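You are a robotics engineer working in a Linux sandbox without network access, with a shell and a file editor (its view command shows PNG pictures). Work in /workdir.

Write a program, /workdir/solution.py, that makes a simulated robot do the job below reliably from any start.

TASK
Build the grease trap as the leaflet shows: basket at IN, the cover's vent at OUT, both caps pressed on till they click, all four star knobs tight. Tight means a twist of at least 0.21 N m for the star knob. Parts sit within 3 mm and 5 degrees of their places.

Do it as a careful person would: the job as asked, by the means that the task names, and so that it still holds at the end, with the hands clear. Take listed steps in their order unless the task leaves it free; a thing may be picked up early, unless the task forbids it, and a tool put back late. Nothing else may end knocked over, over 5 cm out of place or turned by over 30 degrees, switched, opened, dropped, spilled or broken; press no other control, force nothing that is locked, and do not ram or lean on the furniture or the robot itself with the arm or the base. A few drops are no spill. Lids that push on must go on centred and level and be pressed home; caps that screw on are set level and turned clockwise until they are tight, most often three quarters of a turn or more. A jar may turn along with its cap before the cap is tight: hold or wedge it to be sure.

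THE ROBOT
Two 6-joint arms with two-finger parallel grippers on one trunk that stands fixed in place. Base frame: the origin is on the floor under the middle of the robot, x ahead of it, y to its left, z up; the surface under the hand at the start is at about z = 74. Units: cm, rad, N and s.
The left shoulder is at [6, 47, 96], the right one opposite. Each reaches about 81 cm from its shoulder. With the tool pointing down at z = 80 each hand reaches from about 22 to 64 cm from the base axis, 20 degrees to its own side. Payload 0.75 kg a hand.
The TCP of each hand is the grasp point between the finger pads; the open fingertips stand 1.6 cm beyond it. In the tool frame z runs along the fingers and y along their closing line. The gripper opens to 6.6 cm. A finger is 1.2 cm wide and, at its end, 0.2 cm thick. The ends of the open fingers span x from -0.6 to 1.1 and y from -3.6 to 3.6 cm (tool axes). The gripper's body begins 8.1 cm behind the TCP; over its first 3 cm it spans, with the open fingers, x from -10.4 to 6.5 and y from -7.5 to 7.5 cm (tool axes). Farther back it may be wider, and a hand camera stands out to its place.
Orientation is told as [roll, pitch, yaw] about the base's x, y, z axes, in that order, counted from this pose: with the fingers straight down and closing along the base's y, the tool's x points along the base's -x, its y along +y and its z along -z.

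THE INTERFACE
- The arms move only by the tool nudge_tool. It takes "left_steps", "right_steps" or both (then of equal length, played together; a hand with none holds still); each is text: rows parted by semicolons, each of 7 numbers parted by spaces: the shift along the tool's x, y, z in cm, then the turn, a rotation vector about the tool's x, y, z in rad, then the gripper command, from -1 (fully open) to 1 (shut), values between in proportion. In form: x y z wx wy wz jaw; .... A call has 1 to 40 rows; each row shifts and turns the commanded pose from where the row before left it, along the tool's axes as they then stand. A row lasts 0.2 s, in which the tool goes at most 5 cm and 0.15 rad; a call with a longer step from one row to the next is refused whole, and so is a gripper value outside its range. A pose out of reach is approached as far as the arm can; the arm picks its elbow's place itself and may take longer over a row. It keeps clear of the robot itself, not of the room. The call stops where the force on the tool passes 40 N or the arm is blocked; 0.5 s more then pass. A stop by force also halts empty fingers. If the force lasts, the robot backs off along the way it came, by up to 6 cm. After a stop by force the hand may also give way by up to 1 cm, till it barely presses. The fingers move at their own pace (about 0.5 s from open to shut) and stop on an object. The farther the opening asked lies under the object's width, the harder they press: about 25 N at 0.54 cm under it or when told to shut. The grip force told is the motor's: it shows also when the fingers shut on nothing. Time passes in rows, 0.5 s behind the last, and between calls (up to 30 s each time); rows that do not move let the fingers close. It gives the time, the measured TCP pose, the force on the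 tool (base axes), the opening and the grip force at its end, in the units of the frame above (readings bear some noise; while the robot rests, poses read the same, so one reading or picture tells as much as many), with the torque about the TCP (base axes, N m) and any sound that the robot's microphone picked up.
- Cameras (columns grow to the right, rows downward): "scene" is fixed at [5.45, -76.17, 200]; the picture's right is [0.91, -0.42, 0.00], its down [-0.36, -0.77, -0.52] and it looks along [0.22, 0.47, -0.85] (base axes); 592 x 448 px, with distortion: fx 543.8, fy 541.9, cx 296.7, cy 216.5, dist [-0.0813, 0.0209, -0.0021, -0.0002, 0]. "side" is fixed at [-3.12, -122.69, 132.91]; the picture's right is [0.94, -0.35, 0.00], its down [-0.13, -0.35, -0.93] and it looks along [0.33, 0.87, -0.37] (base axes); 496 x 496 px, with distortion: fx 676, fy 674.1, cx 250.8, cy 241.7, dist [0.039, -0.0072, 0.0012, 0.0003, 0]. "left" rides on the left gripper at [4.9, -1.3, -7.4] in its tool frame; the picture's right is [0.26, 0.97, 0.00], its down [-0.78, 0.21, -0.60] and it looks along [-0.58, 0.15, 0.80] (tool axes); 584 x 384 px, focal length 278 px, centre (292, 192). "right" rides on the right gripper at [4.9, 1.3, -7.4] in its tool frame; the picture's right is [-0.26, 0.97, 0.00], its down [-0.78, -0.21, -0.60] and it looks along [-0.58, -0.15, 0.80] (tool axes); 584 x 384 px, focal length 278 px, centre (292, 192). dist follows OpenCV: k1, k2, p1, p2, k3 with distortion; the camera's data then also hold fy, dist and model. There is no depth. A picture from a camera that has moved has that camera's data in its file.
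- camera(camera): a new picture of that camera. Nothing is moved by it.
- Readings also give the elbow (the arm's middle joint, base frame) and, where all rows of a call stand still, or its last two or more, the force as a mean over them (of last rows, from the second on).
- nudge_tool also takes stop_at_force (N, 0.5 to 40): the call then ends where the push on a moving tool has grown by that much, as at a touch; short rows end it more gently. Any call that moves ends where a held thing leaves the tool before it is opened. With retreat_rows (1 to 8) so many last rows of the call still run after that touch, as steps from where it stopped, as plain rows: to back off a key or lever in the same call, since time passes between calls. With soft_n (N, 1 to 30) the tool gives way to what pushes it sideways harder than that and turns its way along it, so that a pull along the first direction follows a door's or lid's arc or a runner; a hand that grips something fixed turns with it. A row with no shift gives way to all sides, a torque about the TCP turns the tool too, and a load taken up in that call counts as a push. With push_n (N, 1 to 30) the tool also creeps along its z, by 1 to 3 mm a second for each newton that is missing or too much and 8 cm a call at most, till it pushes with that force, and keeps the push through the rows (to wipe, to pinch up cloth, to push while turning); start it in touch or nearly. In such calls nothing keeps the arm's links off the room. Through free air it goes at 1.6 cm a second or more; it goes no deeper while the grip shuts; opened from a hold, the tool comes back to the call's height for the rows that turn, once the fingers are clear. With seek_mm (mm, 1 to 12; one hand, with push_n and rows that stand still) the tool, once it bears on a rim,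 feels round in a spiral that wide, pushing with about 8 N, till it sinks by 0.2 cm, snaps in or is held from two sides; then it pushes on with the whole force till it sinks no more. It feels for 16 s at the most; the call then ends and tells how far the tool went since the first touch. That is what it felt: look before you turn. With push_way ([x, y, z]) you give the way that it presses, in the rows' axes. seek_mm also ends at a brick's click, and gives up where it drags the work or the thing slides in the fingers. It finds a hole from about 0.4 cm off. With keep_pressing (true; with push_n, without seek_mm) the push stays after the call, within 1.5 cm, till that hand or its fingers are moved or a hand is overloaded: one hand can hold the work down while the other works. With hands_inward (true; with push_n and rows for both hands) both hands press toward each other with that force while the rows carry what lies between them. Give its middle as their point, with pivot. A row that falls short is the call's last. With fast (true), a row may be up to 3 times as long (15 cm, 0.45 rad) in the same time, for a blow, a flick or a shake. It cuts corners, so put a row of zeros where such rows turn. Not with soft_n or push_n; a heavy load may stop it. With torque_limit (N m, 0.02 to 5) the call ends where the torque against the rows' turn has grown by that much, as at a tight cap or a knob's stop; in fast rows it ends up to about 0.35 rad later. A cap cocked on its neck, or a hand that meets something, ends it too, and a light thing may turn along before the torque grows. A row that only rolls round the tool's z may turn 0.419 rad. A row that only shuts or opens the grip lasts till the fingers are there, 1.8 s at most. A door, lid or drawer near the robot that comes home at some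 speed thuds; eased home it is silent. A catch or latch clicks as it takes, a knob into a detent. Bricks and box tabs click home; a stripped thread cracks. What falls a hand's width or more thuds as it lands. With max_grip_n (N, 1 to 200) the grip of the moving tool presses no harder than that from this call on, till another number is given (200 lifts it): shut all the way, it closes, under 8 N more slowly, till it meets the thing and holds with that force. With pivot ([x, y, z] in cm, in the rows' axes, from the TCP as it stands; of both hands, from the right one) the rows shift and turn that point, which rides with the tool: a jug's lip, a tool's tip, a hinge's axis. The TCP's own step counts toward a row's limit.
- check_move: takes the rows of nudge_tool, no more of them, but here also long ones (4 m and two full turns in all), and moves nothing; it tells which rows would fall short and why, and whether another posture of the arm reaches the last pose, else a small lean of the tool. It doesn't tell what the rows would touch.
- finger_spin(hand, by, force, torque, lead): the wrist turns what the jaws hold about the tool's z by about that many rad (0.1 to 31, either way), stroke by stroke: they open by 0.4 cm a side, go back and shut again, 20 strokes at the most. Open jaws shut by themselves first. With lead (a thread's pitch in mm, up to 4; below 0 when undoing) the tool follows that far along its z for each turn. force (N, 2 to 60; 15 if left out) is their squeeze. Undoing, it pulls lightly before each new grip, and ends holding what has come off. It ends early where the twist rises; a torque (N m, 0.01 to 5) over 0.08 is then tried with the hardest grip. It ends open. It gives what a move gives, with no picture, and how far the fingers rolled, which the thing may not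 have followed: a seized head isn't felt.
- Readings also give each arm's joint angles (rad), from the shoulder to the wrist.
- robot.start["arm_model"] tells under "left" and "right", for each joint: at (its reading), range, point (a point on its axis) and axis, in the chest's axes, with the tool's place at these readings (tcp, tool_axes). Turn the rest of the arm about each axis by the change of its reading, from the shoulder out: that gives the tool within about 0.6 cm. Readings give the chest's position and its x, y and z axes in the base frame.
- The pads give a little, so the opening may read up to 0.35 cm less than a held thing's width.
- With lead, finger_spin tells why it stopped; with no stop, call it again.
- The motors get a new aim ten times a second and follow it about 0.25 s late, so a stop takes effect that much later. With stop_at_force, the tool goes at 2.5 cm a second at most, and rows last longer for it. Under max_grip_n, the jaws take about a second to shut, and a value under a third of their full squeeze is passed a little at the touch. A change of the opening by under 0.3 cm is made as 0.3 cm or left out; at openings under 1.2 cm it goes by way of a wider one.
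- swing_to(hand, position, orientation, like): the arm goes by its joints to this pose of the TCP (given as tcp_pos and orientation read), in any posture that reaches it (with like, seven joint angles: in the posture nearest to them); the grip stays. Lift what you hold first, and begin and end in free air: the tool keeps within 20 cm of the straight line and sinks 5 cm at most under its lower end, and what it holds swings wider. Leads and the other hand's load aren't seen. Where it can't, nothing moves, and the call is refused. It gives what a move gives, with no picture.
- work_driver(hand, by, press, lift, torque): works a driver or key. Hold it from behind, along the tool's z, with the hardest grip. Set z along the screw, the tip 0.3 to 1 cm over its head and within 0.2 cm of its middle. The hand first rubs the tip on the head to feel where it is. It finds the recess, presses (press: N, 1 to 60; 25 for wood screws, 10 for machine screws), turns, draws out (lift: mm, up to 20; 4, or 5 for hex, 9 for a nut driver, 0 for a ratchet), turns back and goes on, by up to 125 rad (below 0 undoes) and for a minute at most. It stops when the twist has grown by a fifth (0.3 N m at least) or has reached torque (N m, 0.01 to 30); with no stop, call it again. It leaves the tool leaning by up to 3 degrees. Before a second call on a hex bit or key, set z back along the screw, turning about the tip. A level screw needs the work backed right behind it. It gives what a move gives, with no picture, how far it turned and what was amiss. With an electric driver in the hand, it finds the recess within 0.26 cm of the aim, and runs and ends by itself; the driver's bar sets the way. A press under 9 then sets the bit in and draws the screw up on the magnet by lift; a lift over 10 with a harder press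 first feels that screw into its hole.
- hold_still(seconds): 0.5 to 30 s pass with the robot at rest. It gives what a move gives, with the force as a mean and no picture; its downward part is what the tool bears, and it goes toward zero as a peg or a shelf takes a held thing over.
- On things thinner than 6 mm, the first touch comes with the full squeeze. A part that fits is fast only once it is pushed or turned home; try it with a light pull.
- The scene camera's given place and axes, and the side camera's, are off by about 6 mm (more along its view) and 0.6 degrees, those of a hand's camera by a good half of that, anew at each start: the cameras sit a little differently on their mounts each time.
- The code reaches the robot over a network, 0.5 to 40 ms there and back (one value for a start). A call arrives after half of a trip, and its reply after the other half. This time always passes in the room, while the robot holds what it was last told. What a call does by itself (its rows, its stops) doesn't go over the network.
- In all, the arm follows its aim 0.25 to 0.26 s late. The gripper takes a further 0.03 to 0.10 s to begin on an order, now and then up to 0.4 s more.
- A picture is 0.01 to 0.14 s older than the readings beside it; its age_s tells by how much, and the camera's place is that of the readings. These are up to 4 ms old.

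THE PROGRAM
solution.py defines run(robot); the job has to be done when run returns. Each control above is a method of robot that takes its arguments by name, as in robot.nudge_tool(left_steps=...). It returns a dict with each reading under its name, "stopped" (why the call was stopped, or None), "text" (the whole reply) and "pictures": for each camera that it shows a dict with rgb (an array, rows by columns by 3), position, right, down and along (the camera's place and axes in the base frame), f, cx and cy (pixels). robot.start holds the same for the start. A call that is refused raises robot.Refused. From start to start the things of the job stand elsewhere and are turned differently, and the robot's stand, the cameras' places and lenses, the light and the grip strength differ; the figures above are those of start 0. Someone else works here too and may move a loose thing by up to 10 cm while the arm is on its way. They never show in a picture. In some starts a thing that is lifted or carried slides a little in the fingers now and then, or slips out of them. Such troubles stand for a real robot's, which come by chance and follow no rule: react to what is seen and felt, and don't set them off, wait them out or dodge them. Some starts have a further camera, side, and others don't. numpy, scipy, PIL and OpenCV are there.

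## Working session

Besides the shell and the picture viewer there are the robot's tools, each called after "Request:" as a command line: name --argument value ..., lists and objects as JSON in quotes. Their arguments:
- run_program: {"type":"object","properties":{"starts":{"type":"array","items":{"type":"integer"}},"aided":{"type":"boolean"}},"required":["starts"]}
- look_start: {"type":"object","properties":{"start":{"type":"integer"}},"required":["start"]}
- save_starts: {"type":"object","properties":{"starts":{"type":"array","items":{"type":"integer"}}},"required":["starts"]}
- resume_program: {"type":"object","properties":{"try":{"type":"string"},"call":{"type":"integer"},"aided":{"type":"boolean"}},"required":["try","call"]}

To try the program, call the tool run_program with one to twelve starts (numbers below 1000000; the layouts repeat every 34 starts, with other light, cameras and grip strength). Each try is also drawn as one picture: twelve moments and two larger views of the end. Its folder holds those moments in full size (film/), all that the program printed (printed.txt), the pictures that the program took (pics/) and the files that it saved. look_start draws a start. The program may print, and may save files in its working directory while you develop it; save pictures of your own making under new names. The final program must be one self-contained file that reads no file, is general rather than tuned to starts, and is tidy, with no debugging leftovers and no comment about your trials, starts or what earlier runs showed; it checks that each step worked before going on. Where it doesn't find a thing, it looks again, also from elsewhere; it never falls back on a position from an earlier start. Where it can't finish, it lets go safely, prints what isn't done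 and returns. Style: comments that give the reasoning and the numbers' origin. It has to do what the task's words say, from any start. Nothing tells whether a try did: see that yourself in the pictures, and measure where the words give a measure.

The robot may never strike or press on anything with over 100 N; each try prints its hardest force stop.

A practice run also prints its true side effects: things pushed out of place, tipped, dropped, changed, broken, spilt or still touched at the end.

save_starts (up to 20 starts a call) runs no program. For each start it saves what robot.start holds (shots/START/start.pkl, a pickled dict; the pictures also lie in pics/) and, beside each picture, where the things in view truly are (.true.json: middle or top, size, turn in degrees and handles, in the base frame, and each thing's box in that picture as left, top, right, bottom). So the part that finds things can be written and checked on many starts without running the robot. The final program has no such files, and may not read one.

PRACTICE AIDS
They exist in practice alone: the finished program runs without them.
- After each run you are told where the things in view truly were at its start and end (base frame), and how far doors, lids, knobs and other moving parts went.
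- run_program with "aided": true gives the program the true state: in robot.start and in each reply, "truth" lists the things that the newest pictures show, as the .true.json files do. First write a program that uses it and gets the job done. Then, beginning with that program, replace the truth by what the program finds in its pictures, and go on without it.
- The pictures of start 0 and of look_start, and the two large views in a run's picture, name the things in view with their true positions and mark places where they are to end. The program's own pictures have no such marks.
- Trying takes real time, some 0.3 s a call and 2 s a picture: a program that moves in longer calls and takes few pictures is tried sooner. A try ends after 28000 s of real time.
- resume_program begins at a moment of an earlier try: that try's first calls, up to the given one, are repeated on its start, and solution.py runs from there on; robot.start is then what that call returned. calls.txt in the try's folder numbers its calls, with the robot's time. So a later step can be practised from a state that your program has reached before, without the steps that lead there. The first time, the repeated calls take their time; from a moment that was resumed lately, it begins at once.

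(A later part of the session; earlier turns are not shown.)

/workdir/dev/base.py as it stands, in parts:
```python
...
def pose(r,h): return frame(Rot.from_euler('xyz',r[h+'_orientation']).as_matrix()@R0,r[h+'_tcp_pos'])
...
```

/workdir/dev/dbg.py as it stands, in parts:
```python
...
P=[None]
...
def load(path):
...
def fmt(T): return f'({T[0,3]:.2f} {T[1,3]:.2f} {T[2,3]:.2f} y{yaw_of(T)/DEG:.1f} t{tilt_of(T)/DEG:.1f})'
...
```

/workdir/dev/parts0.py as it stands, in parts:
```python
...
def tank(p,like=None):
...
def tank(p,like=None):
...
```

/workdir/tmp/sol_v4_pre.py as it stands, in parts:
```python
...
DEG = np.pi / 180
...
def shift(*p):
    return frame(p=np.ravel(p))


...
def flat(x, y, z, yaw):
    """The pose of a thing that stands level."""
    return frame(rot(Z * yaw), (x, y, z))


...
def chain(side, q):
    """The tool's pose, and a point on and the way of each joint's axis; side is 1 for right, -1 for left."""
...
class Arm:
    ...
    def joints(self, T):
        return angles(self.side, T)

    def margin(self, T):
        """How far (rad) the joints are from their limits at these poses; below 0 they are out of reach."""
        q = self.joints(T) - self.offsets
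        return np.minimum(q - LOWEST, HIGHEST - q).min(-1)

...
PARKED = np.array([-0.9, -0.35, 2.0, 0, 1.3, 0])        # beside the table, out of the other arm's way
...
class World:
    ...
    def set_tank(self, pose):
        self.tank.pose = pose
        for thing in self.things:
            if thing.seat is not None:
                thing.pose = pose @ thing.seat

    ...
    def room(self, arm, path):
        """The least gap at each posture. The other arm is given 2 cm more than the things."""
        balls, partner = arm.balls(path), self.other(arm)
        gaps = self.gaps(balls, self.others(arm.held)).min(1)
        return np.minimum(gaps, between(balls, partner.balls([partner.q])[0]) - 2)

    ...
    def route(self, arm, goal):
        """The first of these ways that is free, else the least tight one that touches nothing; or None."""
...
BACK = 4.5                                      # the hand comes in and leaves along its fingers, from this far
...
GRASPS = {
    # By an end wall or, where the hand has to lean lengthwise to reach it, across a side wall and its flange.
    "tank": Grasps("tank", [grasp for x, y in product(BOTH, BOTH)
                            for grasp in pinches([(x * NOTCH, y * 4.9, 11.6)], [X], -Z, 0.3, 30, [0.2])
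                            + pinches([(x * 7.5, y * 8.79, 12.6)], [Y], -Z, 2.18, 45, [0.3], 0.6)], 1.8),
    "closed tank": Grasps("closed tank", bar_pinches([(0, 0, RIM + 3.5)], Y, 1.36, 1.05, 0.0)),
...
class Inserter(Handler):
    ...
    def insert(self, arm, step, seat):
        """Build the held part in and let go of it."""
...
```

```bash
cd /workdir; cat dev/ma_station.py; cat dev/md_knob.py
```

```text
from m9_plan import *
# ======================================================================================
# Stations. Neither arm reaches all over the tank from above, so the tank is drawn to where they do.
# ======================================================================================
UPRIGHT_REACH = 56.5                            # from the shoulder, for a hand that turns a knob without leaning


def level_poses(places):
    """Poses on the table for rows of x, y and yaw."""
    poses = np.tile(np.eye(4), (len(places), 1, 1))
    poses[:, :3, :3] = Rotation.from_rotvec(np.outer(places[:, 2], Z)).as_matrix()
    poses[:, :3, 3] = np.c_[places[:, :2], np.full(len(places), STAND)]
    return poses


def place_of(T):
    return np.array([T[0, 3], T[1, 3], yaw_of(T)])


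def haul(a, b):
    """How far the tank's ends travel between places."""
    return np.linalg.norm((b - a)[..., :2], axis=-1) + 13 * np.abs(wrap((b - a)[..., 2]))


class Stations(Planner):
    def leeway(self, places):
        """How far the tank at these places is from meeting a loose thing, or from leaving the table."""
        points = np.vstack([apply(thing.pose, thing.kind.balls[:, :3]) for thing in self.things
                            if thing is not self.tank and thing.seat is None])
        points = points[np.abs(points[:, 1]) < 36]
        half = np.c_[np.where(points[:, 2] > TABLE + 6, 15.6, 13), np.where(points[:, 2] > TABLE + 11, 9.9, 8)]
        poses = level_poses(places)
        gaps = [(np.abs((points - part[:, None, :3, 3]) @ part[:, :3, :2]) - half).max(2).min(1)
                for part in np.array_split(poses, len(poses) // 200 + 1)]
        feet = placed(np.array([(x * 13, y * 8, 0, 0) for x, y in product(BOTH, BOTH)], float), poses)
        return np.minimum(np.concatenate(gaps) - 1.2, self.on_table(feet).min(1) + 1.0)

    def rate_stations(self):
        """List the places where the tank can stand, and what each step would cost with the tank there."""
        places = np.mgrid[33:60:1.5, -14:17:1.5, -np.pi:np.pi - 0.01:np.pi / 18].reshape(3, -1).T
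        self.stations = places[self.leeway(places) > 0]
        things = []
        for step in STEPS:
            things.append(self.choose(step, things))
        self.station_costs = {step: self.rate(thing, step) for thing, step in zip(things, STEPS)}

    def rate(self, thing, step):
        poses = level_poses(self.stations)
        grasps, turns, seats = GRASPS[thing.name], thing.kind.turns, poses @ step.seat
        reach = np.min([np.linalg.norm(seats[:, :2, 3] - arm.shoulder[:2], axis=1) for arm in self.arms], 0)
        turning = (thing.name == "star knob") * np.interp(reach - UPRIGHT_REACH, (-2, 0, 0.1), (0, 0.3, 3.0))
        if thing.built_in:
            return 4 * turning
        alike = np.array([thing.pose @ turn(Z * k * 2 * np.pi / turns) for k in range(turns)])
        own = grasps.costs + self.crowding(thing, self.tank.pose @ step.seat, np.arange(len(grasps.costs)),
                                           [(self.tank.shape, self.tank.pose)])
        fitting, best = np.flatnonzero(own < own.min() + (0.01 if turns > 2 else 2)), np.inf
        for arm in self.arms:
            takes = self.usable(arm, thing, alike, self.rise_for(thing)).min(0)
            # A part can be set down and taken anew, but there is little room for that where both arms reach.
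            detour = 2.5 if np.isfinite(takes).any() and thing.name != "cover" else 5
            takes = own[fitting] + np.minimum(takes[fitting], np.inf if "plate" in thing.name else detour)
            good = np.argsort(takes)[:80]
            puts = np.vstack([self.grasp_costs(arm, thing, part, step.clear, fitting[good])
                              for part in np.array_split(seats, 8)])
            best = np.minimum(best, (1.5 * puts + takes[good]).min(1))
        beside = (np.abs(((thing.middle - poses[:, :3, 3])[:, None] @ poses[:, :3, :2])[:, 0]) - (13, 9.9)).max(1)
        best += 0.1 * np.maximum(9 - beside, 0) * (thing.middle[2] < TABLE + 8)        # the hand needs room by the part
        return np.minimum(best + turning, 12)

    def best_station(self, costs):
        """Where the tank should go for steps with these costs, with at most one more move to come; None to stay."""
        def effort(a, b):
            return 1.3 + 0.03 * haul(a, b)

        places, here, totals = self.stations, place_of(self.tank.pose), costs.sum(1)
        for k in range(1, costs.shape[1]):
            tails = costs[:, k:].sum(1)
            later = np.argsort(tails)[:30]
            after = (effort(places[:, None], places[later]) + tails[later]).min(1)
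            totals = np.minimum(totals, costs[:, :k].sum(1) + after)
        nearest, best = np.argmin(haul(here, places)), np.argmin(totals + effort(here, places))
        if haul(here, places[nearest]) > 3 or totals[best] + effort(here, places[best]) < totals[nearest]:
            return places[best]

    def in_handy_order(self, knobs):
        """These knobs' steps, beginning with the studs that are best reached as the tank stands."""
        knob, here = self.choose(knobs[0]), np.argmin(haul(place_of(self.tank.pose), self.stations))
        self.station_costs.update({step: self.rate(knob, step) for step in knobs})
        return sorted(knobs, key=lambda step: self.station_costs[step][here])

    def station_for(self, thing, steps, test):
        """The best station for a part and the first of these steps at which the test raises no setback;
        None if the tank is there."""
        costs = np.array([self.rate(thing, steps[0]), *(self.station_costs[step] for step in steps[1:])]).T
        here, away = self.tank.pose, haul(place_of(self.tank.pose), self.stations)
        # A loose cover can ride up on its studs if the tank is drawn by it. So one knob is to follow it on the spot.
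        if COVER in steps:
            costs[:, steps.index(COVER)] += 1.5 * np.min([self.station_costs[step] for step in KNOBS], 0)
        costs[:, 0] += 6 * (away > away.min()) * self.cover_is_loose()
        for _ in range(8):
            goal = self.best_station(costs)
            self.set_tank(here if goal is None else level_poses(goal[None])[0])
            try:
                test()
                return goal
            except Setback as setback:
                # The stations round this one will hardly do, and those that promise no more are in doubt.
                apart = haul(place_of(self.tank.pose), self.stations)
                costs[:, 0] += 8 * (apart < 6) + 3 * (costs[:, 0] > costs[np.argmin(apart), 0] - 1)
                reason = setback
            finally:
                self.set_tank(here)
        raise reason

    def way_to(self, goal):
        """Places of the tank, a cm apart, that lead to the goal: straight, or with a turn at a roomy spot."""
        here, ways = place_of(self.tank.pose), []
        for angle in wrap(goal[2] - here[2]) + np.array([-2 * np.pi, 0, 2 * np.pi]):
            end = np.r_[goal[:2], here[2] + angle]
            spots = np.mgrid[38:57:2.0, -10:13:2.0].reshape(2, -1).T
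            if abs(angle) < 4.5:
                ways += [[here, end]] + [[here, np.r_[spot, here[2]], np.r_[spot, end[2]], end] for spot in spots]

        def filled(corners, every):
            return np.vstack([here, *(np.linspace(a, b, int(norm((b - a) * [1, 1, 13]) / every) + 2)[1:]
                                      for a, b in zip(corners, corners[1:]))])

        def cost(places):
            return (np.linalg.norm(np.diff(places, axis=0) * [1, 1, 13], axis=1).sum()
                    + 30 * np.maximum(0.5 - self.leeway(places), 0).sum())

        def strain(places):
            own = GRASPS[self.tank.name].costs
            best = np.min([self.grasp_costs(arm, self.tank, level_poses(places), 0) + own for arm in self.arms], (0, 2))
            return 6 * np.clip(best - 0.7, 0, 4).sum()

        costs, best = [cost(filled(corners, 2.5)) for corners in ways], (np.inf,)
        for k in np.argsort(costs):
            if costs[k] < best[0]:
                best = min(best, (costs[k] + strain(filled(ways[k], 2.5)), k))
        return filled(ways[best[1]], 1.0)

    def best_pinch(self, places):
        """The arm and grasp that draw the tank farthest along these places, and through how many of them."""
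        thing, poses, best = self.tank, level_poses(places), (-np.inf,)
        loose = [(other.shape, other.pose) for other in self.things if other is not thing and other.seat is None]
        # A pinch bears little torque. The table's friction acts on the tank as on a ring of 8 cm radius.
        drag = unit(np.gradient(places, axis=0) * [1, 1, 8])
        levers = (poses[:, None] @ GRASPS[thing.name].poses)[..., :2, 3] - places[:, None, :2]
        torques = np.abs(8 * drag[:, 2:] - levers[..., 0] * drag[:, 1:2] + levers[..., 1] * drag[:, :1])
        for arm in self.arms:
            first = self.usable(arm, thing, poses[:1], 0)[0] + self.own_costs(thing)
            chosen = np.flatnonzero(np.isfinite(first))
            if len(chosen):
                costs = self.grasp_costs(arm, thing, poses, 0, chosen) + 0.06 * torques[:, chosen]
                costs += [self.crowding(thing, pose, chosen, loose) for pose in poses]
                # Each cm gained is worth a little, and arriving saves a new grasp.
                worth = (0.06 * np.arange(len(poses)) + (np.arange(len(poses)) == len(poses) - 1))[:, None]
                worth = worth - np.maximum.accumulate(costs) - 0.3 * first[chosen]
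                worth[:min(3, len(poses) - 1)] = -np.inf
                last, k = np.unravel_index(np.argmax(worth), worth.shape)
                best = max(best, (worth[last, k], arm, chosen[k], last + 1), key=lambda pinch: pinch[0])
        if best[0] == -np.inf:
            raise Setback(f"neither hand can draw the {thing.name} on")
        return best[1:]
from mc_insert import *
# ======================================================================================
# Star knobs: about five turns of 1 mm each, in strokes as long as the arm's reach allows.
# ======================================================================================
LOBE = np.pi / 3
PITCH = 0.1
ACROSS = 2.74                                   # the knob's width over two flats
WIDE = 5.2                                      # opened so far, the fingers pass a cm outside the lobes
# Twists in N m, beyond the wrist's friction. 0.21 is asked; the mean of two readings is good to 0.02.
TIGHT, ENOUGH = 0.31, 0.255
# Grips across two flats, in the frame of a knob that is home. The first turns about the hand's last joint alone.
# The second has the fingers' middle, which lies beside the TCP, on the flats, and so bears 0.1 N m more.
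SPINNING = frame(DOWN, 2.35 * Z)
WRENCHING = frame(DOWN, 2.15 * Z) @ shift(-0.48 * X)


def stroke_range(world, knob):
    """The arm, and the turns of its hand (from, down to) through which it can go. The hand has to stand
    upright: then only its last joint moves, whereas the play of the large ones would drag the tank about."""
    angles, best = np.arange(0, 4 * np.pi, 5 * DEG), (-np.inf,)
    axis = world.tank.pose @ shift(*knob.seat[:2, 3], RIM + LID)
    tools = np.array([axis @ turn(angle * Z) @ SPINNING for angle in angles])
    for arm in world.arms:
        free = (arm.margin(tools) > 0.04) & (arm.margin(tools @ shift(-3 * Z)) > -0.1)
        free[free] = world.gaps(placed(hand_balls(WIDE), tools[free]), world.others(knob)).min(1, initial=3) > 0.1
        for first, last in np.flatnonzero(np.diff(np.r_[0, free, 0])).reshape(-1, 2):
            if (last - first) * 5 * DEG > 2 * LOBE:
                worth = min((last - first) * 5 * DEG, 5.5) + arm.margin(tools[(first + last) // 2])
                best = max(best, (worth, arm, angles[last - 1], angles[first]), key=lambda way: way[0])
    if len(best) == 1:
        raise Setback("neither hand can turn the knob there")
    return best[1:]


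class Screwing:
    """A started knob's way down its stud."""

    def __init__(self, world, knob):
        self.world, self.knob, self.stud = world, knob, knob.seat[:2, 3]
        self.arm, self.first, self.last = stroke_range(world, knob)
        self.bias, self.frictions = np.zeros(3), []

    def tool(self, angle, grip):
        return shift(self.bias) @ self.world.tank.pose @ shift(*self.stud, RIM + LID) @ turn(angle * Z) @ grip

    def arc(self, a, b, grip):
        """Going clockwise the hand presses with a few newtons, which keeps the thread engaged."""
        return self.arm.joints(np.array([shift(-0.3 * Z * (b < a)) @ self.tool(angle, grip)
                                         for angle in np.linspace(a, b, int(abs(b - a) / 0.1) + 2)[1:]]))

    def flats(self):
        """The hand's turn at which a stroke begins."""
        return self.first - (self.first - yaw_of(self.knob.seat)) % LOBE

    def twist(self):
        """The torque against a clockwise turn of the hand, with the friction of its last joint."""
        return -self.arm.torque @ self.arm.read[:3, 2]

    def see(self):
        """Follow the tank, which wanders a little with each stroke, and see how the knob stands on its stud."""
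        world, knob, views = self.world, self.knob, [self.world.picture(self.arm)]
        world.register(views)
        found = best_of(fit(knob.shape, knob.pose @ turn(k * LOBE / 3 * Z), spread(0.15, 0.2, 0.5, 7), views,
                            world.others(knob)) for k in range(3))
        seen = found and inv(world.tank.pose) @ found.pose
        if not found or found.share < 0.27 or norm(seen[:2, 3] - self.stud) > 0.5:
            knob.built_in = False
            raise Setback("the knob is not seen on its stud")
        knob.seat = flat(*self.stud, seen[2, 3], yaw_of(seen))
        world.set_tank(world.tank.pose @ shift(*(seen[:2, 3] - self.stud), 0))

    def close(self, grip):
        """Take hold of the knob; returns the hand's turn."""
        arm, angle = self.arm, self.flats()
        if arm.margin(self.tool((self.first + self.last) / 2, grip)) < -0.05:
            raise Setback("the tank has wandered out of reach")
        arm.settle(self.tool(angle, grip), 0.15)
        arm.grip(0.0)
        if not 2.5 < arm.opening < 3.2:
            raise Setback("the fingers missed the knob")
        return angle

    def go_back(self, angle):
        """Let go after a stroke that began at this turn of the hand, and wind the hand back."""
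        arm, knob, before = self.arm, self.knob, self.knob.middle
        now = angle + 0.3 - (0.3 + yaw_of(inv(self.tool(angle, SPINNING)) @ arm.tool)) % (2 * np.pi)
        knob.seat = flat(*self.stud, knob.seat[2, 3] - PITCH * (angle - now) / (2 * np.pi), now)
        arm.grip(WIDE)
        arm.follow(self.arc(now, max(self.flats(), now), SPINNING), pace=3.2)
        self.see()
        # Where the hand has drawn the knob, there its true middle is: aim the other way by as much.
        self.bias = np.clip(self.bias - 0.6 * (knob.middle - before) * [1, 1, 0], -0.35, 0.35)

    def spin(self):
        """One long stroke. False if the knob has begun to bear."""
        angle = self.close(SPINNING)
        free = self.arm.follow(self.arc(angle, self.last, SPINNING), pace=3.2, bound=True, torque_limit=0.15)
        if free:                                # the reading is all friction then
            self.frictions.append(self.twist())
        self.go_back(angle)
        return free

    def wrench(self):
        """Turn on in small steps, each good for 0.035 N m, and return the highest twist reached. The fingers may
        first slide for up to 8 steps, till they lie flat on the knob. If the twist stops growing after that,
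        the tank turns along or they slide off again, and more would only do harm."""
        arm, angle = self.arm, self.close(WRENCHING)
        friction = np.median(self.frictions) if len(self.frictions) > 2 else 0.13
        twists, means, bearing = [0.0], [], []
        for now in angle - 0.06 * np.arange(20):
            arm.follow(self.arc(now, now - 0.06, WRENCHING), pace=1.0, bound=True)
            twists.append(self.twist() - friction)
            means.append(np.mean(twists[-2:]))
            if bearing or arm.opening < ACROSS + 0.03 or len(means) > 8:
                bearing.append(means[-1])
            stalled = max(bearing, default=0) > 0.15 and np.argmax(bearing) < len(bearing) - 3
            if means[-1] > TIGHT or stalled or arm.opening < ACROSS - 0.12:
                break
        self.go_back(angle)
        return max(means)

    def finish(self):
        arm, twists = self.arm, []
        self.world.make_way(arm, self.knob.middle)
        arm.jaw = WIDE
        self.world.go(arm, self.tool(self.flats(), SPINNING) @ shift(-3 * Z))
        self.see()
        tool = self.tool(self.flats(), SPINNING)
        arm.move(tool @ shift(-3 * Z), tool, pace=1.2)
        for _ in range(int(70 / (self.first - self.last - LOBE))):          # the thread is 40 rad long
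            if twists and twists[-1] > 0.12 or not self.spin():
                twists.append(self.wrench())
                # Weak fingers may not get that far, but what several tries agree on needs less margin.
                if twists[-1] > ENOUGH or len(twists) > 2 and min(twists[-3:]) > 0.21:
                    return arm.move(arm.tool @ shift(-3 * Z), pace=1.5)
                if len(twists) > 5:
                    break
        raise Setback("the knob does not get tight")
```

```bash
cd /workdir; awk '$1>=655 && $1<=745' runs/053_start269/out.txt | cut -c1-300; ls runs/053_start269/pics | awk -F_ '{print $1}' | tr '\n' ' ' | cut -c1-1500
```

```text
656    twist 0.40 2.69 q6 2.30
657    twist 0.38 2.73 q6 2.24
658    twist 0.46 2.73 q6 2.18
659    twist 0.49 2.73 q6 2.12
662    knob (-10.00 8.90 13.41 y81.1 t0.0) [([39.2, 14.7, 88.3], 80.0)] tank (48.32 5.04 74.20 y-2.2 t0.0)
662   wrenched 0.34
663  screwed (-10.00 8.90 13.41 y81.1 t0.0) E[-0.53 -0.38  0.11] Y80 T0
663 === WORK 10 star knob [-10.   -8.9]
663 CK step10 1443s cpu125
667  rec star knob True (39.76 36.05 74.84 y48.9 t0.0) E[-0.34 -0.35  0.04] Y50 T0
667  station (48.3,5.0,-2) -> (48.0,-2.0,-60)
671  rec closed tank True (48.44 5.11 74.21 y-2.1 t0.3) E[-0.5  -0.44  0.04] Y-1 T0
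672  take left closed tank 29
680   took 1.6 lean 38 E[-0.39 -0.29  0.05] Y-1 T0
683   release (-0.23 -7.03 0.02 y-57.8 t0.6) [-5.7  9.9  0. ] 1.6
683   ease [-5.7  9.9  0. ] (48.09 -1.82 90.44 y127.1 t141.9)
687    STOP nudge_tool stopped in row 5 (left hand): the force on the tool passed its limit at 40 N (the readings are from after the stop); the commanded pose is now the measured one
687   GOFAIL the left arm was stopped: stopped in row 5 (left hand): the force on the tool passed its limit at 40 N (the readings are from after the stop); the commanded pose is now the measured one [ 0.67  0.65  1.19  0.45  0.93 -0.47] [-0.9  -0.35  2.    0.    1.3   0.  ] [-0.9  -0.35  2.   -0.   
687  RECOVER False
687   ease [-3.7  5.7 -3. ] (48.37 4.74 91.07 y130.4 t148.9)
695  rec closed tank True (48.95 4.80 74.18 y-36.6 t0.3) E[-0.45 -0.31  0.01] Y-36 T0
695 === WORK 10 star knob [-10.   -8.9]
695 CK step10 1506s cpu132
700  rec star knob False (39.76 36.05 74.84 y48.9 t0.0) E[-1.04 -5.15  0.04] Y45 T0
706  rec star knob True (40.45 40.92 74.79 y43.8 t0.0) E[-0.35 -0.28 -0.01] Y45 T0
706  station (48.9,4.8,-37) -> (48.0,-2.0,-60)
710  rec closed tank True (48.84 4.81 74.26 y-36.6 t0.2) E[-0.52 -0.37  0.09] Y-36 T0
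711  take left closed tank 5
719   took 1.56 lean 31 E[-0.46 -0.31  0.05] Y-36 T0
723   release (3.10 -6.13 0.03 y-23.8 t0.3) [-4.2 10.4  0.5] 1.56
723   ease [-4.2 10.4  0.5] (47.85 -1.99 90.84 y119.6 t149.7)
731  rec closed tank True (47.29 -2.13 74.19 y-60.3 t0.4) E[-0.49 -0.33  0.02] Y-59 T0
731  take left star knob 41
735   took 2.81 lean 1 E[-0.33 -0.24  0.04] Y45 T0
736  insert left lean 0
736 CK insert10 1587s cpu141
737   held 0.88 n100 hold [-0.04 -0.    2.2 ] -0 2.81
742   stud [-10.   -8.9] (np.float64(0.2), 27)
743   held 0.85 n100 hold [-0.04 -0.01  2.19] -0 2.81
744   sight (0.16 0.22 3.07 y0.2 t1.3) -> (0.15 0.26 2.92 y0.1 t1.4) E[-0.44 -0.19  0.18] Y31 T1 | tank (47.20 -2.16 74.34 y-60.4 t0.3) E[-0.56 -0.4   0.17] Y-59 T0 [ 1.3 -1.4  1.8]
000 000 000 000 000 000 000 000 004 004 007 007 012 012 017 017 022 022 024 024 028 028 031 031 034 034 038 038 042 042 047 047 051 051 054 054 056 056 059 059 061 061 064 064 066 066 069 069 071 071 073 073 076 076 079 079 081 081 085 085 087 087 091 091 1004 1004 1010 1010 1018 1018 1026 1026 1037 1037 103 103 1040 1040 1042 1042 1044 1044 1046 1046 1049 1049 1063 1063 1065 1065 1067 1067 106 106 1073 1073 1075 1075 1077 1077 1078 1078 1079 1079 1080 1080 1082 1082 1083 1083 1086 1086 1087 1087 1091 1091 1092 1092 1095 1095 1096 1096 1099 1099 109 109 1100 1100 1102 1102 1103 1103 1107 1107 1108 1108 1111 1111 1118 1118 1125 1125 1131 1131 1140 1140 1147 1147 1156 1156 1165 1165 1171 1171 1188 1188 1192 1192 1194 1194 1196 1196 1198 1198 1200 1200 1202 1202 1206 1206 1208 1208 1210 1210 1211 1211 1213 1213 1214 1214 1227 1227 1228 1228 124 124 127 127 129 129 137 137 140 140 142 142 143 143 145 145 146 146 152 152 153 153 160 160 161 161 165 165 167 167 169 169 173 173 175 175 178 178 179 179 181 181 182 182 188 188 189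 189 196 196 197 197 200 200 202 202 204 204 211 211 213 213 215 215 216 216 218 218 219 219 221 221 222 222 229 229 230 230 233 233 235 235 238 238 246 246 248 248 250 250 251 251 253 253 254 254 261 261 262 262 268 268 269 269 273 273 275 275 277 277 282 282 284 284 286 286 287 287 289 289 290 290 297 297 298 298 304 304 305 305 308 308 310 310 313 313 315 315 318 318 333 333 335 335 338 338 345 345 347 347 349 349 350 350 352 352 353 353 357 357 358 358 36
```

```bash
cd /workdir; awk '$1>=600 && $1<=660' runs/053_start252/out.txt | cut -c1-300; cat dev/rp.py dev/replay.py
```

```text
602   confirm True 0.66 n256 (-10.07 8.78 13.94 y145.7 t0.6) E[ 0.95 -0.55 -0.02] Y-61 T0 | tank (38.60 -0.00 74.12 y-87.3 t0.2) E[ 0.72 -0.35 -0.05] Y-87 T0
602  station (38.6,-0.0,-87) -> (45.0,-2.0,130)
607  rec closed tank True (38.65 -0.12 74.28 y-87.0 t0.2) E[ 0.7  -0.43  0.11] Y-87 T0
608  take right closed tank 46
614   took 1.58 lean 32 E[ 0.68 -0.59  0.03] Y-87 T0
618   release (2.28 6.98 -0.14 y-121.8 t0.9) [-9.2 -8.   0.2] 1.62
618   ease [-9.2 -8.   0.2] (45.71 -1.94 90.40 y145.6 t148.6)
625  rec closed tank True (46.05 -2.15 74.23 y157.2 t0.3) E[ 0.72 -0.52  0.06] Y158 T0
626  take left closed tank 20
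627   GOFAIL the left arm has not got where it was sent [ 0.98  0.68  1.07 -0.37  1.01  0.72] [ 0.99  0.67  1.04 -0.33  1.01  0.71] [-0.94 -0.36  2.04  0.04  1.29 -0.04] 
627  RECOVER False
627   ease [-4.   9.7  4. ] (44.96 0.23 92.46 y156.6 t151.0)
635  rec closed tank True (45.94 -3.63 74.30 y158.8 t0.3) E[ 0.69 -0.48  0.13] Y159 T0
635 === WORK 10 star knob [-10.    8.9]
635 CK step10 1334s cpu115
635  station (45.9,-3.6,159) -> (45.0,-2.0,130)
639  rec closed tank True (45.91 -3.52 74.26 y159.0 t0.4) E[ 0.71 -0.42  0.09] Y159 T0
640  take right closed tank 91
647   took 1.68 lean 20 E[ 0.81 -0.56  0.04] Y159 T0
651   release (1.60 -0.92 -0.06 y-28.7 t0.2) [7.7 3.3 2. ] 1.68
651   ease [7.7 3.3 2. ] (44.94 -2.28 90.50 y-50.2 t159.8)
658  rec closed tank True (44.98 -2.02 74.25 y129.9 t0.4) E[ 0.78 -0.5   0.08] Y130 T0
658 === SCREW right range 325
658 CK screw10 1376s cpu116
660    knob (-10.00 8.90 13.94 y145.7 t0.0) [([44.1, -14.9, 88.9], 156.0)] tank (45.18 -2.10 74.30 y129.9 t0.2)
"""Replay of recorded fits."""
import glob,json,pickle,os,time
from me_main import *
from show import overlay,sheet
from dbg import fmt,stp,NM
np.set_printoptions(precision=2,suppress=True,linewidth=200)
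class Run:
    def __init__(s,run):
        s.d=sorted(glob.glob(f'/workdir/runs/{run}*'))[0]; s.fits=[]; f=open(s.d+'/fits.pkl','rb')
        try:
            while 1:
                d=pickle.load(f)
                if 'new' in d: SHAPES[d['new']]=d['shape']
                else: s.fits.append(SimpleNamespace(**d))
        except EOFError: pass
        s.pics=sorted((p for p in glob.glob(s.d+'/pics/*.png') if not os.path.basename(p).startswith('000_')),key=lambda p:int(os.path.basename(p).split('_')[0]))
        if not os.path.exists(s.d+'/first_call') or int(open(s.d+'/first_call').read()): s.pics=s.pics[1:] if len(s.pics)>max(v[0] for f in s.fits for v in f.views) else s.pics
    def view(s,k,pose,free):
        p=s.pics[k-1]; d=json.load(open(p[:-4]+'.json')); d['rgb']=cv2.imread(p)[:,:,::-1]
        v=View(d,pose); v.free=cv2.imdecode(free,0)>0; v.arm=SimpleNamespace(calibrated=True); v.cast=s.cast(os.path.basename(p).split('_')[1][:-4]); return v
    def cast(s,cam):
        p=f"{s.d}/pics/000_{cam}.png"; c=s.__dict__.setdefault('casts',{})
        if cam=='scene' or not os.path.exists(p): return np.zeros(3)
        if cam not in c:
            j=json.load(open(p[:-4]+'.json')); j['rgb']=cv2.imread(p)[:,:,::-1]; k=1 if cam=='right' else -1
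            m=frame(np.c_[[-0.26*k,0.97,0],[-0.78,-0.21*k,-0.6],[-0.58,-0.15*k,0.8]],[4.9,1.3*k,-7.4]); m[:3,:3]=rot(rotvec(m))
            c[cam]=colour_cast(View(j,m),6.6)
        return c[cam]
    def get(s,f): return SHAPES[f.name],f.T,f.cov,[s.view(*v) for v in f.views],[(SHAPES[n],p) for n,p in f.others if n]
def true_pose(f):
    t=[t for t in f.truth if t['name']==NM.get(f.name,f.name)]; m=apply(f.res[0] if f.res else f.T,SHAPES[f.name].middle)
    return min(t,key=lambda t:norm(m-t['centre'])) if t else None
if __name__=='__main__':
    # rp.py run scale cols call[.index][:crop]...   (no call: list)
    import sys; R=Run(sys.argv[1]); ims=[]
    for a in sys.argv[4:]:
        a,*crop=a.split(':'); n,*k=a.split('.'); F=[f for f in R.fits if f.n==int(n)]
        for j,f in enumerate(F): print(n,j,f.by,f.name,len(f.views),f.res and (fmt(f.res[0]),round(f.res[1],2),f.res[2]))
        f=F[int(k[0]) if k else -1]; sh,T,cov,views,others=R.get(f)
        for v in views:
            im=overlay(v,[(sh,f.res[0] if f.res else T)],float(sys.argv[2]),crop and list(map(int,crop[0].split(','))),tag=a,others=others); ims.append(im)
    if os.path.exists('/workdir/tmp/a.png'): os.remove('/workdir/tmp/a.png')
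    sheet(ims,int(sys.argv[3]))
from show import *
from m7_find import *
from lab import tpose
import time
class Fake:
    def __init__(s,start): s.start=pickle.load(open(f'/workdir/shots/{start}/start.pkl','rb')); s.next=None
    def camera(s,camera): return {'pictures':{camera:s.next}}
def view_of(rb,arms,d):
    if d['cam']=='scene': return View(d)
    a=[a for a in arms if a.name==d['cam']][0]; rb.next=d; a.opening=d['r'][a.name+'_opening']; return a.picture()
def alltruth(L):
    o={}
    for d in L:
        th=d['truth']; th=th['things'] if isinstance(th,dict) else th
        for t in th: o[(t['name'],tuple(t['centre']))]=t
    return list(o.values())
```

```bash
cd /workdir; export OMP_NUM_THREADS=1; cat > tmp/t120.py <<'E'
import sys; sys.path.insert(0,'dev')
from drv import *
P[0]=None
def put(a,T):
    a.read=chain(a.side,a.joints(T)-a.offsets)[0]
def show(w,a,path):
    g=w.room(a,path)
    for q,r in list(zip(path,g))[:14]:
        T=chain(a.side,q)[0]; print('   ',q,T[:3,3],'%.2f'%r)
w=load('runs/053_start269/ck_663.pkl')
w.set_tank(flat(48.0,-2.0,74.2,-60*DEG)); a=w.left
T=w.tank.pose@GRASPS['closed tank'].poses[29]; print(fmt(T),GRASPS['closed tank'].poses[29],a.margin(T),a.margin(T@shift(-BACK*Z)))
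a.held=None; a.opening=a.jaw=4.4
put(a,T@shift(-BACK*Z)); put(w.right,chain(1,PARKED)[0])
print(a.q,w.room(a,[a.q]))
p=w.route(a,PARKED); show(w,a,p)
print('252')
w=load(sorted(glob.glob('runs/053_start252/ck_5*.pkl'))[-1])
print([t.name for t in w.pieces])
w.set_tank(flat(46.05,-2.15,74.23,157.2*DEG)); a=w.left; a.held=None
T=w.tank.pose@GRASPS['closed tank'].poses[20]; print(fmt(T),GRASPS['closed tank'].poses[20],a.margin(T),a.margin(T@shift(-BACK*Z)))
put(a,chain(-1,PARKED)[0]); put(w.right,chain(1,PARKED)[0]); a.jaw=GRASPS['closed tank'].openings[20]; a.opening=a.jaw
p=w.route(a,a.joints(T@shift(-BACK*Z))); show(w,a,p[::-1])
E
python tmp/t120.py
```

```text
(48.00 -2.00 90.50 y127.6 t141.4) [[-0.79  0.    0.61  0.  ]
 [-0.11  0.98 -0.14  0.  ]
 [-0.6  -0.17 -0.78 16.3 ]
 [ 0.    0.    0.    1.  ]] 0.40500715870440784 0.5349447120745023
[ 0.74  0.6   1.23  0.47  0.76 -0.5 ] [1.5]
    [ 0.72  0.59  1.24  0.46  0.77 -0.49] [48.1   2.12 94.35] 1.83
    [ 0.69  0.57  1.26  0.46  0.78 -0.48] [48.99  3.57 94.67] 2.15
    [ 0.66  0.55  1.27  0.45  0.79 -0.47] [49.83  5.05 95.  ] 2.48
    [ 0.63  0.54  1.28  0.44  0.8  -0.47] [50.61  6.54 95.31] 3.00
    [ 0.61  0.52  1.29  0.43  0.81 -0.46] [51.34  8.06 95.63] 3.00
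    [ 0.58  0.51  1.31  0.43  0.82 -0.45] [52.03  9.58 95.93] 3.00
    [ 0.55  0.49  1.32  0.42  0.82 -0.44] [52.65 11.12 96.23] 3.00
    [ 0.53  0.48  1.33  0.41  0.83 -0.43] [53.23 12.68 96.53] 3.00
    [ 0.5   0.46  1.34  0.4   0.84 -0.42] [53.76 14.24 96.82] 3.00
    [ 0.47  0.45  1.36  0.39  0.85 -0.42] [54.23 15.81 97.11] 3.00
    [ 0.45  0.43  1.37  0.39  0.86 -0.41] [54.65 17.38 97.39] 3.00
    [ 0.42  0.41  1.38  0.38  0.87 -0.4 ] [55.01 18.96 97.66] 3.00
    [ 0.39  0.4   1.39  0.37  0.88 -0.39] [55.32 20.54 97.93] 3.00
    [ 0.37  0.38  1.41  0.36  0.89 -0.38] [55.58 22.12 98.2 ] 3.00
252
['basket', 'weir plate', 'scum plate', 'weir plate', 'scum plate', 'inlet pipe', 'outlet tee', 'rodding cap', 'cover', 'star knob']
(46.05 -2.15 90.53 y157.2 t150.0) [[ 0.87 -0.   -0.5   0.  ]
 [ 0.   -1.    0.    0.  ]
 [-0.5  -0.   -0.87 16.3 ]
 [ 0.    0.    0.    1.  ]] 0.3628803955034756 0.4477638092532713
    [ 1.    0.67  1.05 -0.34  1.01  0.72] [43.98 -1.28 94.43] 1.45
    [ 0.97  0.65  1.06 -0.33  1.02  0.71] [45.02  0.02 94.74] 1.75
    [ 0.94  0.64  1.07 -0.33  1.02  0.7 ] [46.02  1.35 95.04] 2.06
    [ 0.91  0.62  1.09 -0.32  1.02  0.69] [46.97  2.69 95.34] 2.51
    [ 0.89  0.61  1.1  -0.32  1.03  0.68] [47.87  4.06 95.64] 3.00
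    [ 0.86  0.59  1.11 -0.31  1.03  0.67] [48.73  5.45 95.94] 3.00
    [ 0.83  0.58  1.13 -0.31  1.04  0.66] [49.53  6.86 96.22] 3.00
    [ 0.81  0.56  1.14 -0.3   1.04  0.65] [50.29  8.28 96.51] 3.00
    [ 0.78  0.55  1.15 -0.3   1.05  0.64] [51.01  9.71 96.79] 3.00
    [ 0.75  0.53  1.17 -0.29  1.05  0.63] [51.67 11.16 97.07] 3.00
    [ 0.73  0.52  1.18 -0.29  1.05  0.61] [52.28 12.62 97.34] 3.00
    [ 0.7   0.51  1.2  -0.29  1.06  0.6 ] [52.85 14.09 97.61] 3.00
    [ 0.67  0.49  1.21 -0.28  1.06  0.59] [53.37 15.56 97.87] 3.00
    [ 0.64  0.48  1.22 -0.28  1.07  0.58] [53.83 17.05 98.13] 3.00
```

```bash
cd /workdir; cat dev/mc_insert.py
```

```text
from mb_handle import *
# ======================================================================================
# Building in. The free hand's camera watches the part and the tank together, so that what the arms' readings
# are still off by drops out.
# ======================================================================================
# A pinched part can slide along the pads and swivel between them, but hardly move across them (tool axes).
SLIDE = np.diag(np.array([0.25, 0.12, 0.25, 0.8 * DEG, 3 * DEG, 0.8 * DEG]) ** 2)
# Larger slips are sought from these starting points, the smallest first.
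SLIPS = [shift(0.6 * x, 0, 0.6 * z) @ turn(k * 8 * DEG * Y) for x, z, k in
         sorted(product(range(-4, 5), repeat=3), key=lambda slip: norm(np.multiply(slip, (1.4, 1, 1.2))))[:130]]
FIT_ERROR = spread(0.04, 0.04, 0.1, 0.1)        # no fit is better than the shapes are
SUNK = 0.78                                     # a knob stands 0.95 cm high on the stud's end, 0.6 on its thread


def carried(point, T):
    """How a small step about a point moves the pose T."""
    J = np.eye(6)
    J[:3, 3:] = np.cross(np.eye(3), T[:3, 3] - point).T
    return J


def way_in(step, side):
    """A part's poses, told from its seat, from just over the mouth to just inside it.

    Sideways a plate has 1.5 mm of play, and a fitting's web in its notch 0.5 mm. So one corner goes in first, well
    off its side of the mouth, and is then pressed against that side while the other corner comes down."""
    if "plate" in step.name:
        tilted = turn(-side * 5 * DEG * X, about=(0, side * 7.55, 0))
        aside, depths = (-0.2, -0.2, 0.25, 0.25, 0.1), (-0.5, 0.65, 0.75, 0.9, 1.8)
    elif step.name in FITTINGS:                 # the groove meets the wall 0.6 cm before the web meets the notch
        tilted = turn(-side * 10 * DEG * X, about=(0, side * 1.8, 0.6))
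        aside, depths = (-0.25, -0.25, 0.45, 0.35, 0.1), (-0.6, 1.0, 1.1, 1.4, 1.9)
    else:
        return [shift((step.mouth + 0.5) * Z), shift(max(step.mouth - 1.3, -0.3) * Z)]
    return [shift(0, side * y, step.mouth - depth) @ (tilted if k < 3 else np.eye(4))
            for k, (y, depth) in enumerate(zip(aside, depths))]


class Placing:
    """The last few cm of a held part's way to its seat. `watched` tells whether the other hand looks on."""

    def __init__(self, world, arm, step, seat):
        self.world, self.arm, self.step, self.seat, self.watched = world, arm, step, seat, False

    def tool(self, offset):
        """The tool's pose that holds the part so far off its seat."""
        return self.world.tank.pose @ self.seat @ offset @ inv(self.arm.hold)

    @property
    def offset(self):
        return inv(self.world.tank.pose @ self.seat) @ self.arm.tool @ self.arm.hold

    @property
    def height(self):
        middle = self.arm.held.shape.middle
        return apply(self.offset, middle)[2] - middle[2]

    def views(self):
        return [self.world.picture(arm) for arm in (self.world.arms if self.watched else [self.arm])]

    def sight(self):
        self.world.sight(self.arm, self.watched)

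    def slide_in(self):
        arm, step, tool = self.arm, self.step, self.tool
        self.sight()
        over, *way = max((way_in(step, side) for side in BOTH), key=lambda way: arm.margin(tool(way[0])))
        for _ in range(4):
            above = max(min(step.clear, self.height) - step.mouth - 0.5, 0)
            arm.move(tool(shift(above * Z) @ over), tool(over), pace=1.2)
            self.sight()
            arm.settle(tool(over), point=arm.hold[:3, 3])
            arm.clicked = False
            if self.enter(way) and self.is_inside():
                break
            arm.move_toward(shift((step.mouth + 0.8 - self.height) * Z) @ arm.tool, pace=1.0, bound=True)
        else:
            raise Setback(f"the {step.name} does not go in")
        if step.mouth > 1.2:                    # a cap is as far down as it goes
            if self.height > 1.0:
                arm.move(tool(shift(0.6 * Z)), pace=1.2, stop_at_force=25)
            if self.height < 1.5:
                arm.move(tool(shift(-0.4 * Z)), pace=0.6, bound=True)
            if self.height > 0.3:
                arm.push(10)
            if self.height > 0.5:
                raise Setback(f"the {step.name} sticks {self.height:.1f} cm over its seat")

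    def enter(self, way):
        """Go on into the mouth. True if the hand has got as low as it then should."""
        arm, step = self.arm, self.step
        arm.move(*(self.tool(offset) for offset in way), pace=0.6, bound=True)
        if step.name == "cover":
            if self.height > way[-1][2, 3] + 0.5:
                arm.push(6, seek_mm=6)
            return self.height < way[-1][2, 3] + 0.6
        if step.name.endswith("cap"):
            if not arm.clicked and self.height > step.mouth - 0.2:
                arm.push(8, seek_mm=4)
            if self.height < step.mouth:
                arm.press_till_click()
            return arm.clicked or self.height < step.mouth - 0.35
        return self.height < step.mouth - 0.7

    def is_inside(self):
        """A part that has caught on the rim slides or swivels in the fingers, and the hand does not feel that."""
        step = self.step
        if step.mouth < 5:
            return True
        self.sight()
        corners = self.arm.held.shape.corners
        feet = corners[np.abs(corners[:, 2]) < 0.01]
        moves = apply(self.offset, feet) - feet
        return (np.abs(moves[:, :2]).max() < (0.7 if step.name == "basket" else 0.4)
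                and moves[:, 2].max() < step.mouth - (1.1 if step.name in FITTINGS else 0.6))

    def find_stud(self):
        """The cover, by which the tank is now seen, has 1 mm of play on the studs."""
        world, views = self.world, self.views()
        world.register(views)
        found = fit(SHAPES["stud"], world.tank.pose @ self.seat, spread(0.08, 0.03, 0.2, 0.2), views, world.others())
        if found and found.share > SEEN:
            self.seat = flat(*(inv(world.tank.pose) @ found.pose)[:2, 3], self.seat[2, 3], yaw_of(self.seat))

    def start_thread(self):
        """Get a knob onto its stud and start the thread.

        Within 1.2 mm of the stud's middle the knob sinks by 3.5 mm. The arm is not that exact, and the robot's
        own search drags the tank along. So the knob is dabbed on, each time where the bore is most likely to be
        by now, and the cameras tell where it has landed."""
        arm, mouth = self.arm, self.step.mouth
        self.find_stud()
        self.sight()
        arm.move(self.tool(shift((mouth + 1.2) * Z)), pace=1.2)
        self.sight()
        spots = np.mgrid[-0.4:0.41:0.04, -0.4:0.41:0.04].reshape(2, -1).T
        chances = np.exp(-0.5 * (spots ** 2).sum(1) / 0.09 ** 2)
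        drift = np.zeros(2)
        for k in range(20):
            aim = spots[np.argmax(chances)]
            up, over, down = (arm.joints(self.tool(shift(*(aim - drift), mouth + z))) for z in (1.2, 0.4, -0.45))
            # Every joint comes from the same side each time, so that its friction errs alike and can be allowed for.
            way = np.where(down > over, 1, -1)
            arm.follow([over - way * np.maximum(np.abs(over - up), 0.007)], pace=0.9, bound=k > 0)
            arm.follow([over, down], pace=0.5)
            self.sight()
            *landed, height = self.offset[:3, 3]
            if height > mouth + 0.5:
                raise Setback("something lies on the stud")
            if (height < SUNK or norm(landed) < 0.1) and self.catches(drift):
                return
            drift += (0.6 if k else 0.9) * np.clip(landed - aim, -0.3, 0.3)
            chances *= 1 - 0.8 * np.exp(-0.5 * ((spots - landed) ** 2).sum(1) / 0.09 ** 2)
        raise Setback("the knob does not go on its stud")

    def catches(self, drift):
        """Turn the knob back and forth under a light push. If it only sinks during that, do it once more."""
        arm, turned = self.arm, self.step.turns[-1]
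        for _ in range(2):
            *landed, height = self.offset[:3, 3]
            pressed = shift(*(landed - drift), height - 0.4)
            arm.move(self.tool(pressed @ turn(0.15 * Z)), self.tool(pressed @ turned), pace=0.7, bound=True)
            self.sight()
            if self.offset[2, 3] > SUNK or norm(self.offset[:2, 3]) > 0.3 or tilt_of(self.offset) > 6 * DEG:
                break
            if height < SUNK:
                return True
        self.world.turn_back(arm)
        arm.move(shift((self.step.mouth + 1.0 - self.height) * Z) @ arm.tool, pace=0.9, bound=True)
        self.sight()
        return False


class Inserter(Handler):
    def fit_held(self, arm, view):
        """Measure how the part sits in the fingers. None if the picture does not show that."""
        thing, tool, others, best = arm.held, arm.tool, self.others(arm.held), None
        slide = in_axes(SLIDE + np.diag([0, 0, 0, (0.4 * arm.hold[1, 2]) ** 2, 0, 0]), tool)
        holds, up = [arm.hold], arm.hold[:3, 2]
        if thing.shape.radius < 3:              # a small part may settle any way round, and a knob may spin
            slide += in_axes(spread(0, 0, 4, 8), tool @ arm.hold)
            holds += [arm.hold @ turn(s * 20 * DEG * Z) for s in BOTH if thing.name == "star knob"]
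        elif arm.width > 2.5:                   # a pipe may spin about its axis
            axis, point = (Z, RISER * X) if thing.name == "outlet tee" else (X, 2.6 * Z)
            slide += in_axes(np.diag(np.r_[0, 0, 0, 1.5 * DEG * axis] ** 2), tool @ arm.hold)
            holds += [arm.hold @ turn(k * 7 * DEG * axis, about=point) for k in (-1, 1, -2, 2)]
        elif abs(up[1]) > 0.15:                 # a bar that is pinched corner to corner may roll till it lies flat
            holds += [turn(share * np.arcsin(up[1]) * unit(np.cross(Y, up))) @ arm.hold for share in (1, 0.5)]
        for k, (slip, hold) in enumerate(product(SLIPS[:len(SLIPS) // len(holds)], holds)):
            T = tool @ slip @ hold
            J = carried(tool[:3, 3], T)
            found = fit(thing.shape, T, J @ slide @ J.T, [view], others, starts=24 if k else 48, keep=1 if k else 3)
            if found and (best is None or found.score > best.score + (0.1 * abs(best.score) if k else 0)):
                best = found
            if best and best.share > 0.6:
                break
        if best and best.share > SEEN:
            thing.pose, arm.hold = best.pose, inv(tool) @ best.pose
            return best

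    def register(self, views):
        """Find the tank in these pictures, then correct each camera's pose by how it shows the tank."""
        shape, others, last = self.tank.shape, self.others(self.tank), level(self.tank.pose, STAND)
        found = fit(shape, last, spread(0.4, 0.1, 0.3, 1.2), views, others)
        if found and found.share < 0.45:        # it may have been nudged
            wider = fit(shape, last, spread(1.0, 0.1, 0.3, 3), views, others)
            found = wider if wider and wider.share > found.share + 0.08 else found
        shares = [found.share if found else 0]
        for view in views if found and len(views) > 1 else ():
            own = fit(shape, found.pose, spread(0.15, 0.15, 0.2, 0.2), [view], others, starts=16)
            if own and own.share > SEEN:
                view.pose = found.pose @ inv(own.pose) @ view.pose
                shares.append(own.share)
        if max(shares) < TANK_SEEN:
            raise Setback("the tank is no longer where it was")
        self.set_tank(found.pose)

    def sight(self, arm, watched):
        """Measure the held part against the tank."""
        thing, tank, partner = arm.held, self.tank, self.other(arm)
        # The cover hides the tank, which the watching hand has seen before.
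        own = self.picture(partner if watched and thing.name == "cover" else arm)
        held = self.fit_held(arm, own)
        if not held:
            raise Setback(f"the {thing.name} is not seen in the fingers")
        if thing.name == "cover":
            return
        # Unknown are steps of the part, of the tank, and of all that the other camera sees. Each fit narrows
        # them down, and so keeps the next one from settling on the wrong edges.
        poses = {thing: held.pose, tank: level(tank.pose, STAND)}
        steps = np.zeros(18)
        cov = block_diag(held.cov + FIT_ERROR, spread(0.4, 0.1, 0.3, 1.2), spread(0.2, 0.2, 0.3, 0.3))
        one, none = np.eye(6), np.zeros((6, 6))
        sightings, seen = [(own, tank, np.c_[none, one, none])], []
        if watched:
            aside = self.picture(partner)
            sightings = [(aside, tank, np.c_[none, one, carried(held.pose[:3, 3], poses[tank])]), *sightings,
                         (aside, thing, np.c_[one, none, one])]
        for view, target, J in sightings:
            expected = moved(poses[target], J @ steps)
            found = fit(target.shape, expected, J @ cov @ J.T + FIT_ERROR, [view], self.others(target))
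            if found and found.share > (TANK_SEEN if target is tank else SEEN):
                sure = loosened(found.info, FIT_ERROR)
                cov = np.linalg.inv(np.linalg.inv(cov) + J.T @ sure @ J)
                steps = steps + cov @ J.T @ sure @ step_to(expected, found.pose)
                seen.append(target)
        if tank not in seen:
            raise Setback("the tank is no longer where it was")
        arm.hold = inv(arm.tool) @ moved(held.pose, steps[:6])
        self.set_tank(moved(poses[tank], steps[6:12]))

    def watch(self, arm, step, seat, tools):
        """Bring the other hand's camera to where it sees the mouth from aside, clear of these poses of the arm."""
        spot = apply(self.tank.pose @ seat, (step.mouth + 0.4) * Z)
        own = unit((spot - (tools[0] @ arm.mount)[:3, 3]) * [1, 1, 0])
        balls = arm.balls(arm.joints(tools)).reshape(-1, 4)

        def cost(ways, _):
            lean = np.arccos(-ways[:, 2])
            return 1.5 * np.abs(lean - 0.85) + 0.5 * np.abs(unit(ways * [1, 1, 0]) @ own)

        try:
            return self.look(self.other(arm), spot, min(18 + SHAPES[step.name].radius, 30), cost, keep_off=balls)
        except Setback:
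            return None

    def turn_back(self, arm):
        """Undo the held knob by more than it has been turned: had its thread caught, it would lift the tank."""
        arm.move_toward(turn(1.0 * Z, about=(arm.tool @ arm.hold)[:3, 3]) @ arm.tool, pace=0.7, bound=True)

    def set_down(self, arm, pose):
        """Put the held thing down at a pose in which it rests."""
        thing = arm.held
        self.go(arm, shift(3 * Z) @ pose @ inv(arm.hold))
        self.fit_held(arm, self.picture(arm))
        tool = pose @ inv(arm.hold)
        arm.move(shift(2.6 * Z) @ tool, shift(1.2 * Z) @ tool, pace=0.9)
        if arm.tool[2, 3] > tool[2, 3] + 1.75:  # it has missed its slot in the rack
            arm.push(6, seek_mm=6)
        arm.move(shift(-0.3 * Z) @ tool, pace=0.9, bound=True)
        self.release(arm)
        self.set_pose(thing, pose)

    def insert(self, arm, step, seat):
        """Build the held part in and let go of it."""
        thing, partner = arm.held, self.other(arm)
        job = Placing(self, arm, step, seat)
        if not self.fit_held(arm, self.picture(arm)):
            raise Setback(f"the {thing.name} is not seen in the fingers")
        tools = np.array([job.tool(shift(step.clear * Z)), job.tool(np.eye(4))])
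        if arm.margin(tools).min() < -0.08:
            raise Setback(f"as it is held, the {thing.name} does not reach its place")
        view = self.watch(arm, step, seat, tools)
        if view:
            self.register([view])
        posture = partner.q
        self.go(arm, job.tool(shift((step.clear + 0.8) * Z)))       # it may have slipped lower on the way
        job.watched = view and (np.abs(partner.q - posture).max() < 0.05 or self.watch(arm, step, seat, tools))
        job.start_thread() if step.name == "star knob" else job.slide_in()
        self.release(arm)
        thing.clicked = arm.clicked
        self.confirm(thing, step, job.views())

    def nearest_seat(self, thing, step):
        """The seat nearest to a part as it was last seen, and by how many cm it misses being in it."""
        seen, middle = inv(self.tank.pose) @ thing.pose, thing.shape.middle
        seat = min(step.seats, key=lambda seat: norm(seat - seen))
        off = apply(seen, middle) - apply(seat, middle)
        # A cap has yet to be pressed and a knob to be turned down. Nothing can stand lower than its seat.
        high = SUNK if step.name == "star knob" else step.mouth + 0.1 if step.name.endswith("cap") else 0.4
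        miss = max(norm(off[:2]) - (0.7 if step.name == "cover" else 0.4), off[2] - high, 5 * (tilt_of(seen) - 8 * DEG))
        return flat(*seat[:2, 3], seen[2, 3], yaw_of(seen)) if step.name == "star knob" else seat, miss

    def confirm(self, thing, step, views):
        """Note whether these pictures show a part in its place, now that it has been let go."""
        if step.name != "cover":
            self.register(views)
        # The guides leave a part next to no play, but for a knob's turn; the cover has hidden the tank for a while.
        cov = spread(*{"star knob": (0.12, 0.3, 2, 8), "cover": (0.3, 0.3, 1, 1)}.get(step.name, (0.12, 0.3, 0.5, 1)))
        found = fit(thing.shape, self.tank.pose @ self.nearest_seat(thing, step)[0], cov, views, self.others(thing))
        if found and found.share > SEEN:
            self.set_pose(thing, found.pose)
            seat, miss = self.nearest_seat(thing, step)
            if miss < 0:
                thing.seat, thing.built_in = seat, True
                self.set_tank(found.pose @ inv(seat) if step.name == "cover" else self.tank.pose)

    def press(self, cap):
        """Press a cap home with the shut fingertips."""
        spot = apply(cap.pose, cap.shape.corners[:, 2].max() * Z)
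        tools = shift(spot) @ GAZES @ shift(-0.5, 0, -1.6)         # the middle of the fingers' ends
        free = self.gaps(placed(hand_balls(0.0), shift(0.3 * Z) @ tools), self.others(cap)).min(1) > 0.2
        costs = [np.where(free & (arm.margin(shift(3 * Z) @ tools) > 0.05) & (arm.margin(tools) > 0.05),
                          tools[:, 2, 2] + 0.01 * np.abs(arm.joints(tools)[:, 5]), np.inf) for arm in self.arms]
        k, best = np.unravel_index(np.argmin(costs), np.shape(costs))
        if costs[k][best] == np.inf:
            raise Setback(f"neither hand reaches the {cap.name}")
        arm, tool = self.arms[k], tools[best]
        self.make_way(arm, spot)
        arm.grip(0.0)
        self.go(arm, shift(3 * Z) @ tool)
        arm.clicked = False
        arm.move(shift(1.0 * Z) @ tool, tool, pace=0.8)
        arm.press_till_click()
        cap.clicked = arm.clicked
        arm.move(shift(3 * Z) @ tool, pace=1.2)
        if not cap.clicked:
            raise Setback(f"the {cap.name} does not click")
```

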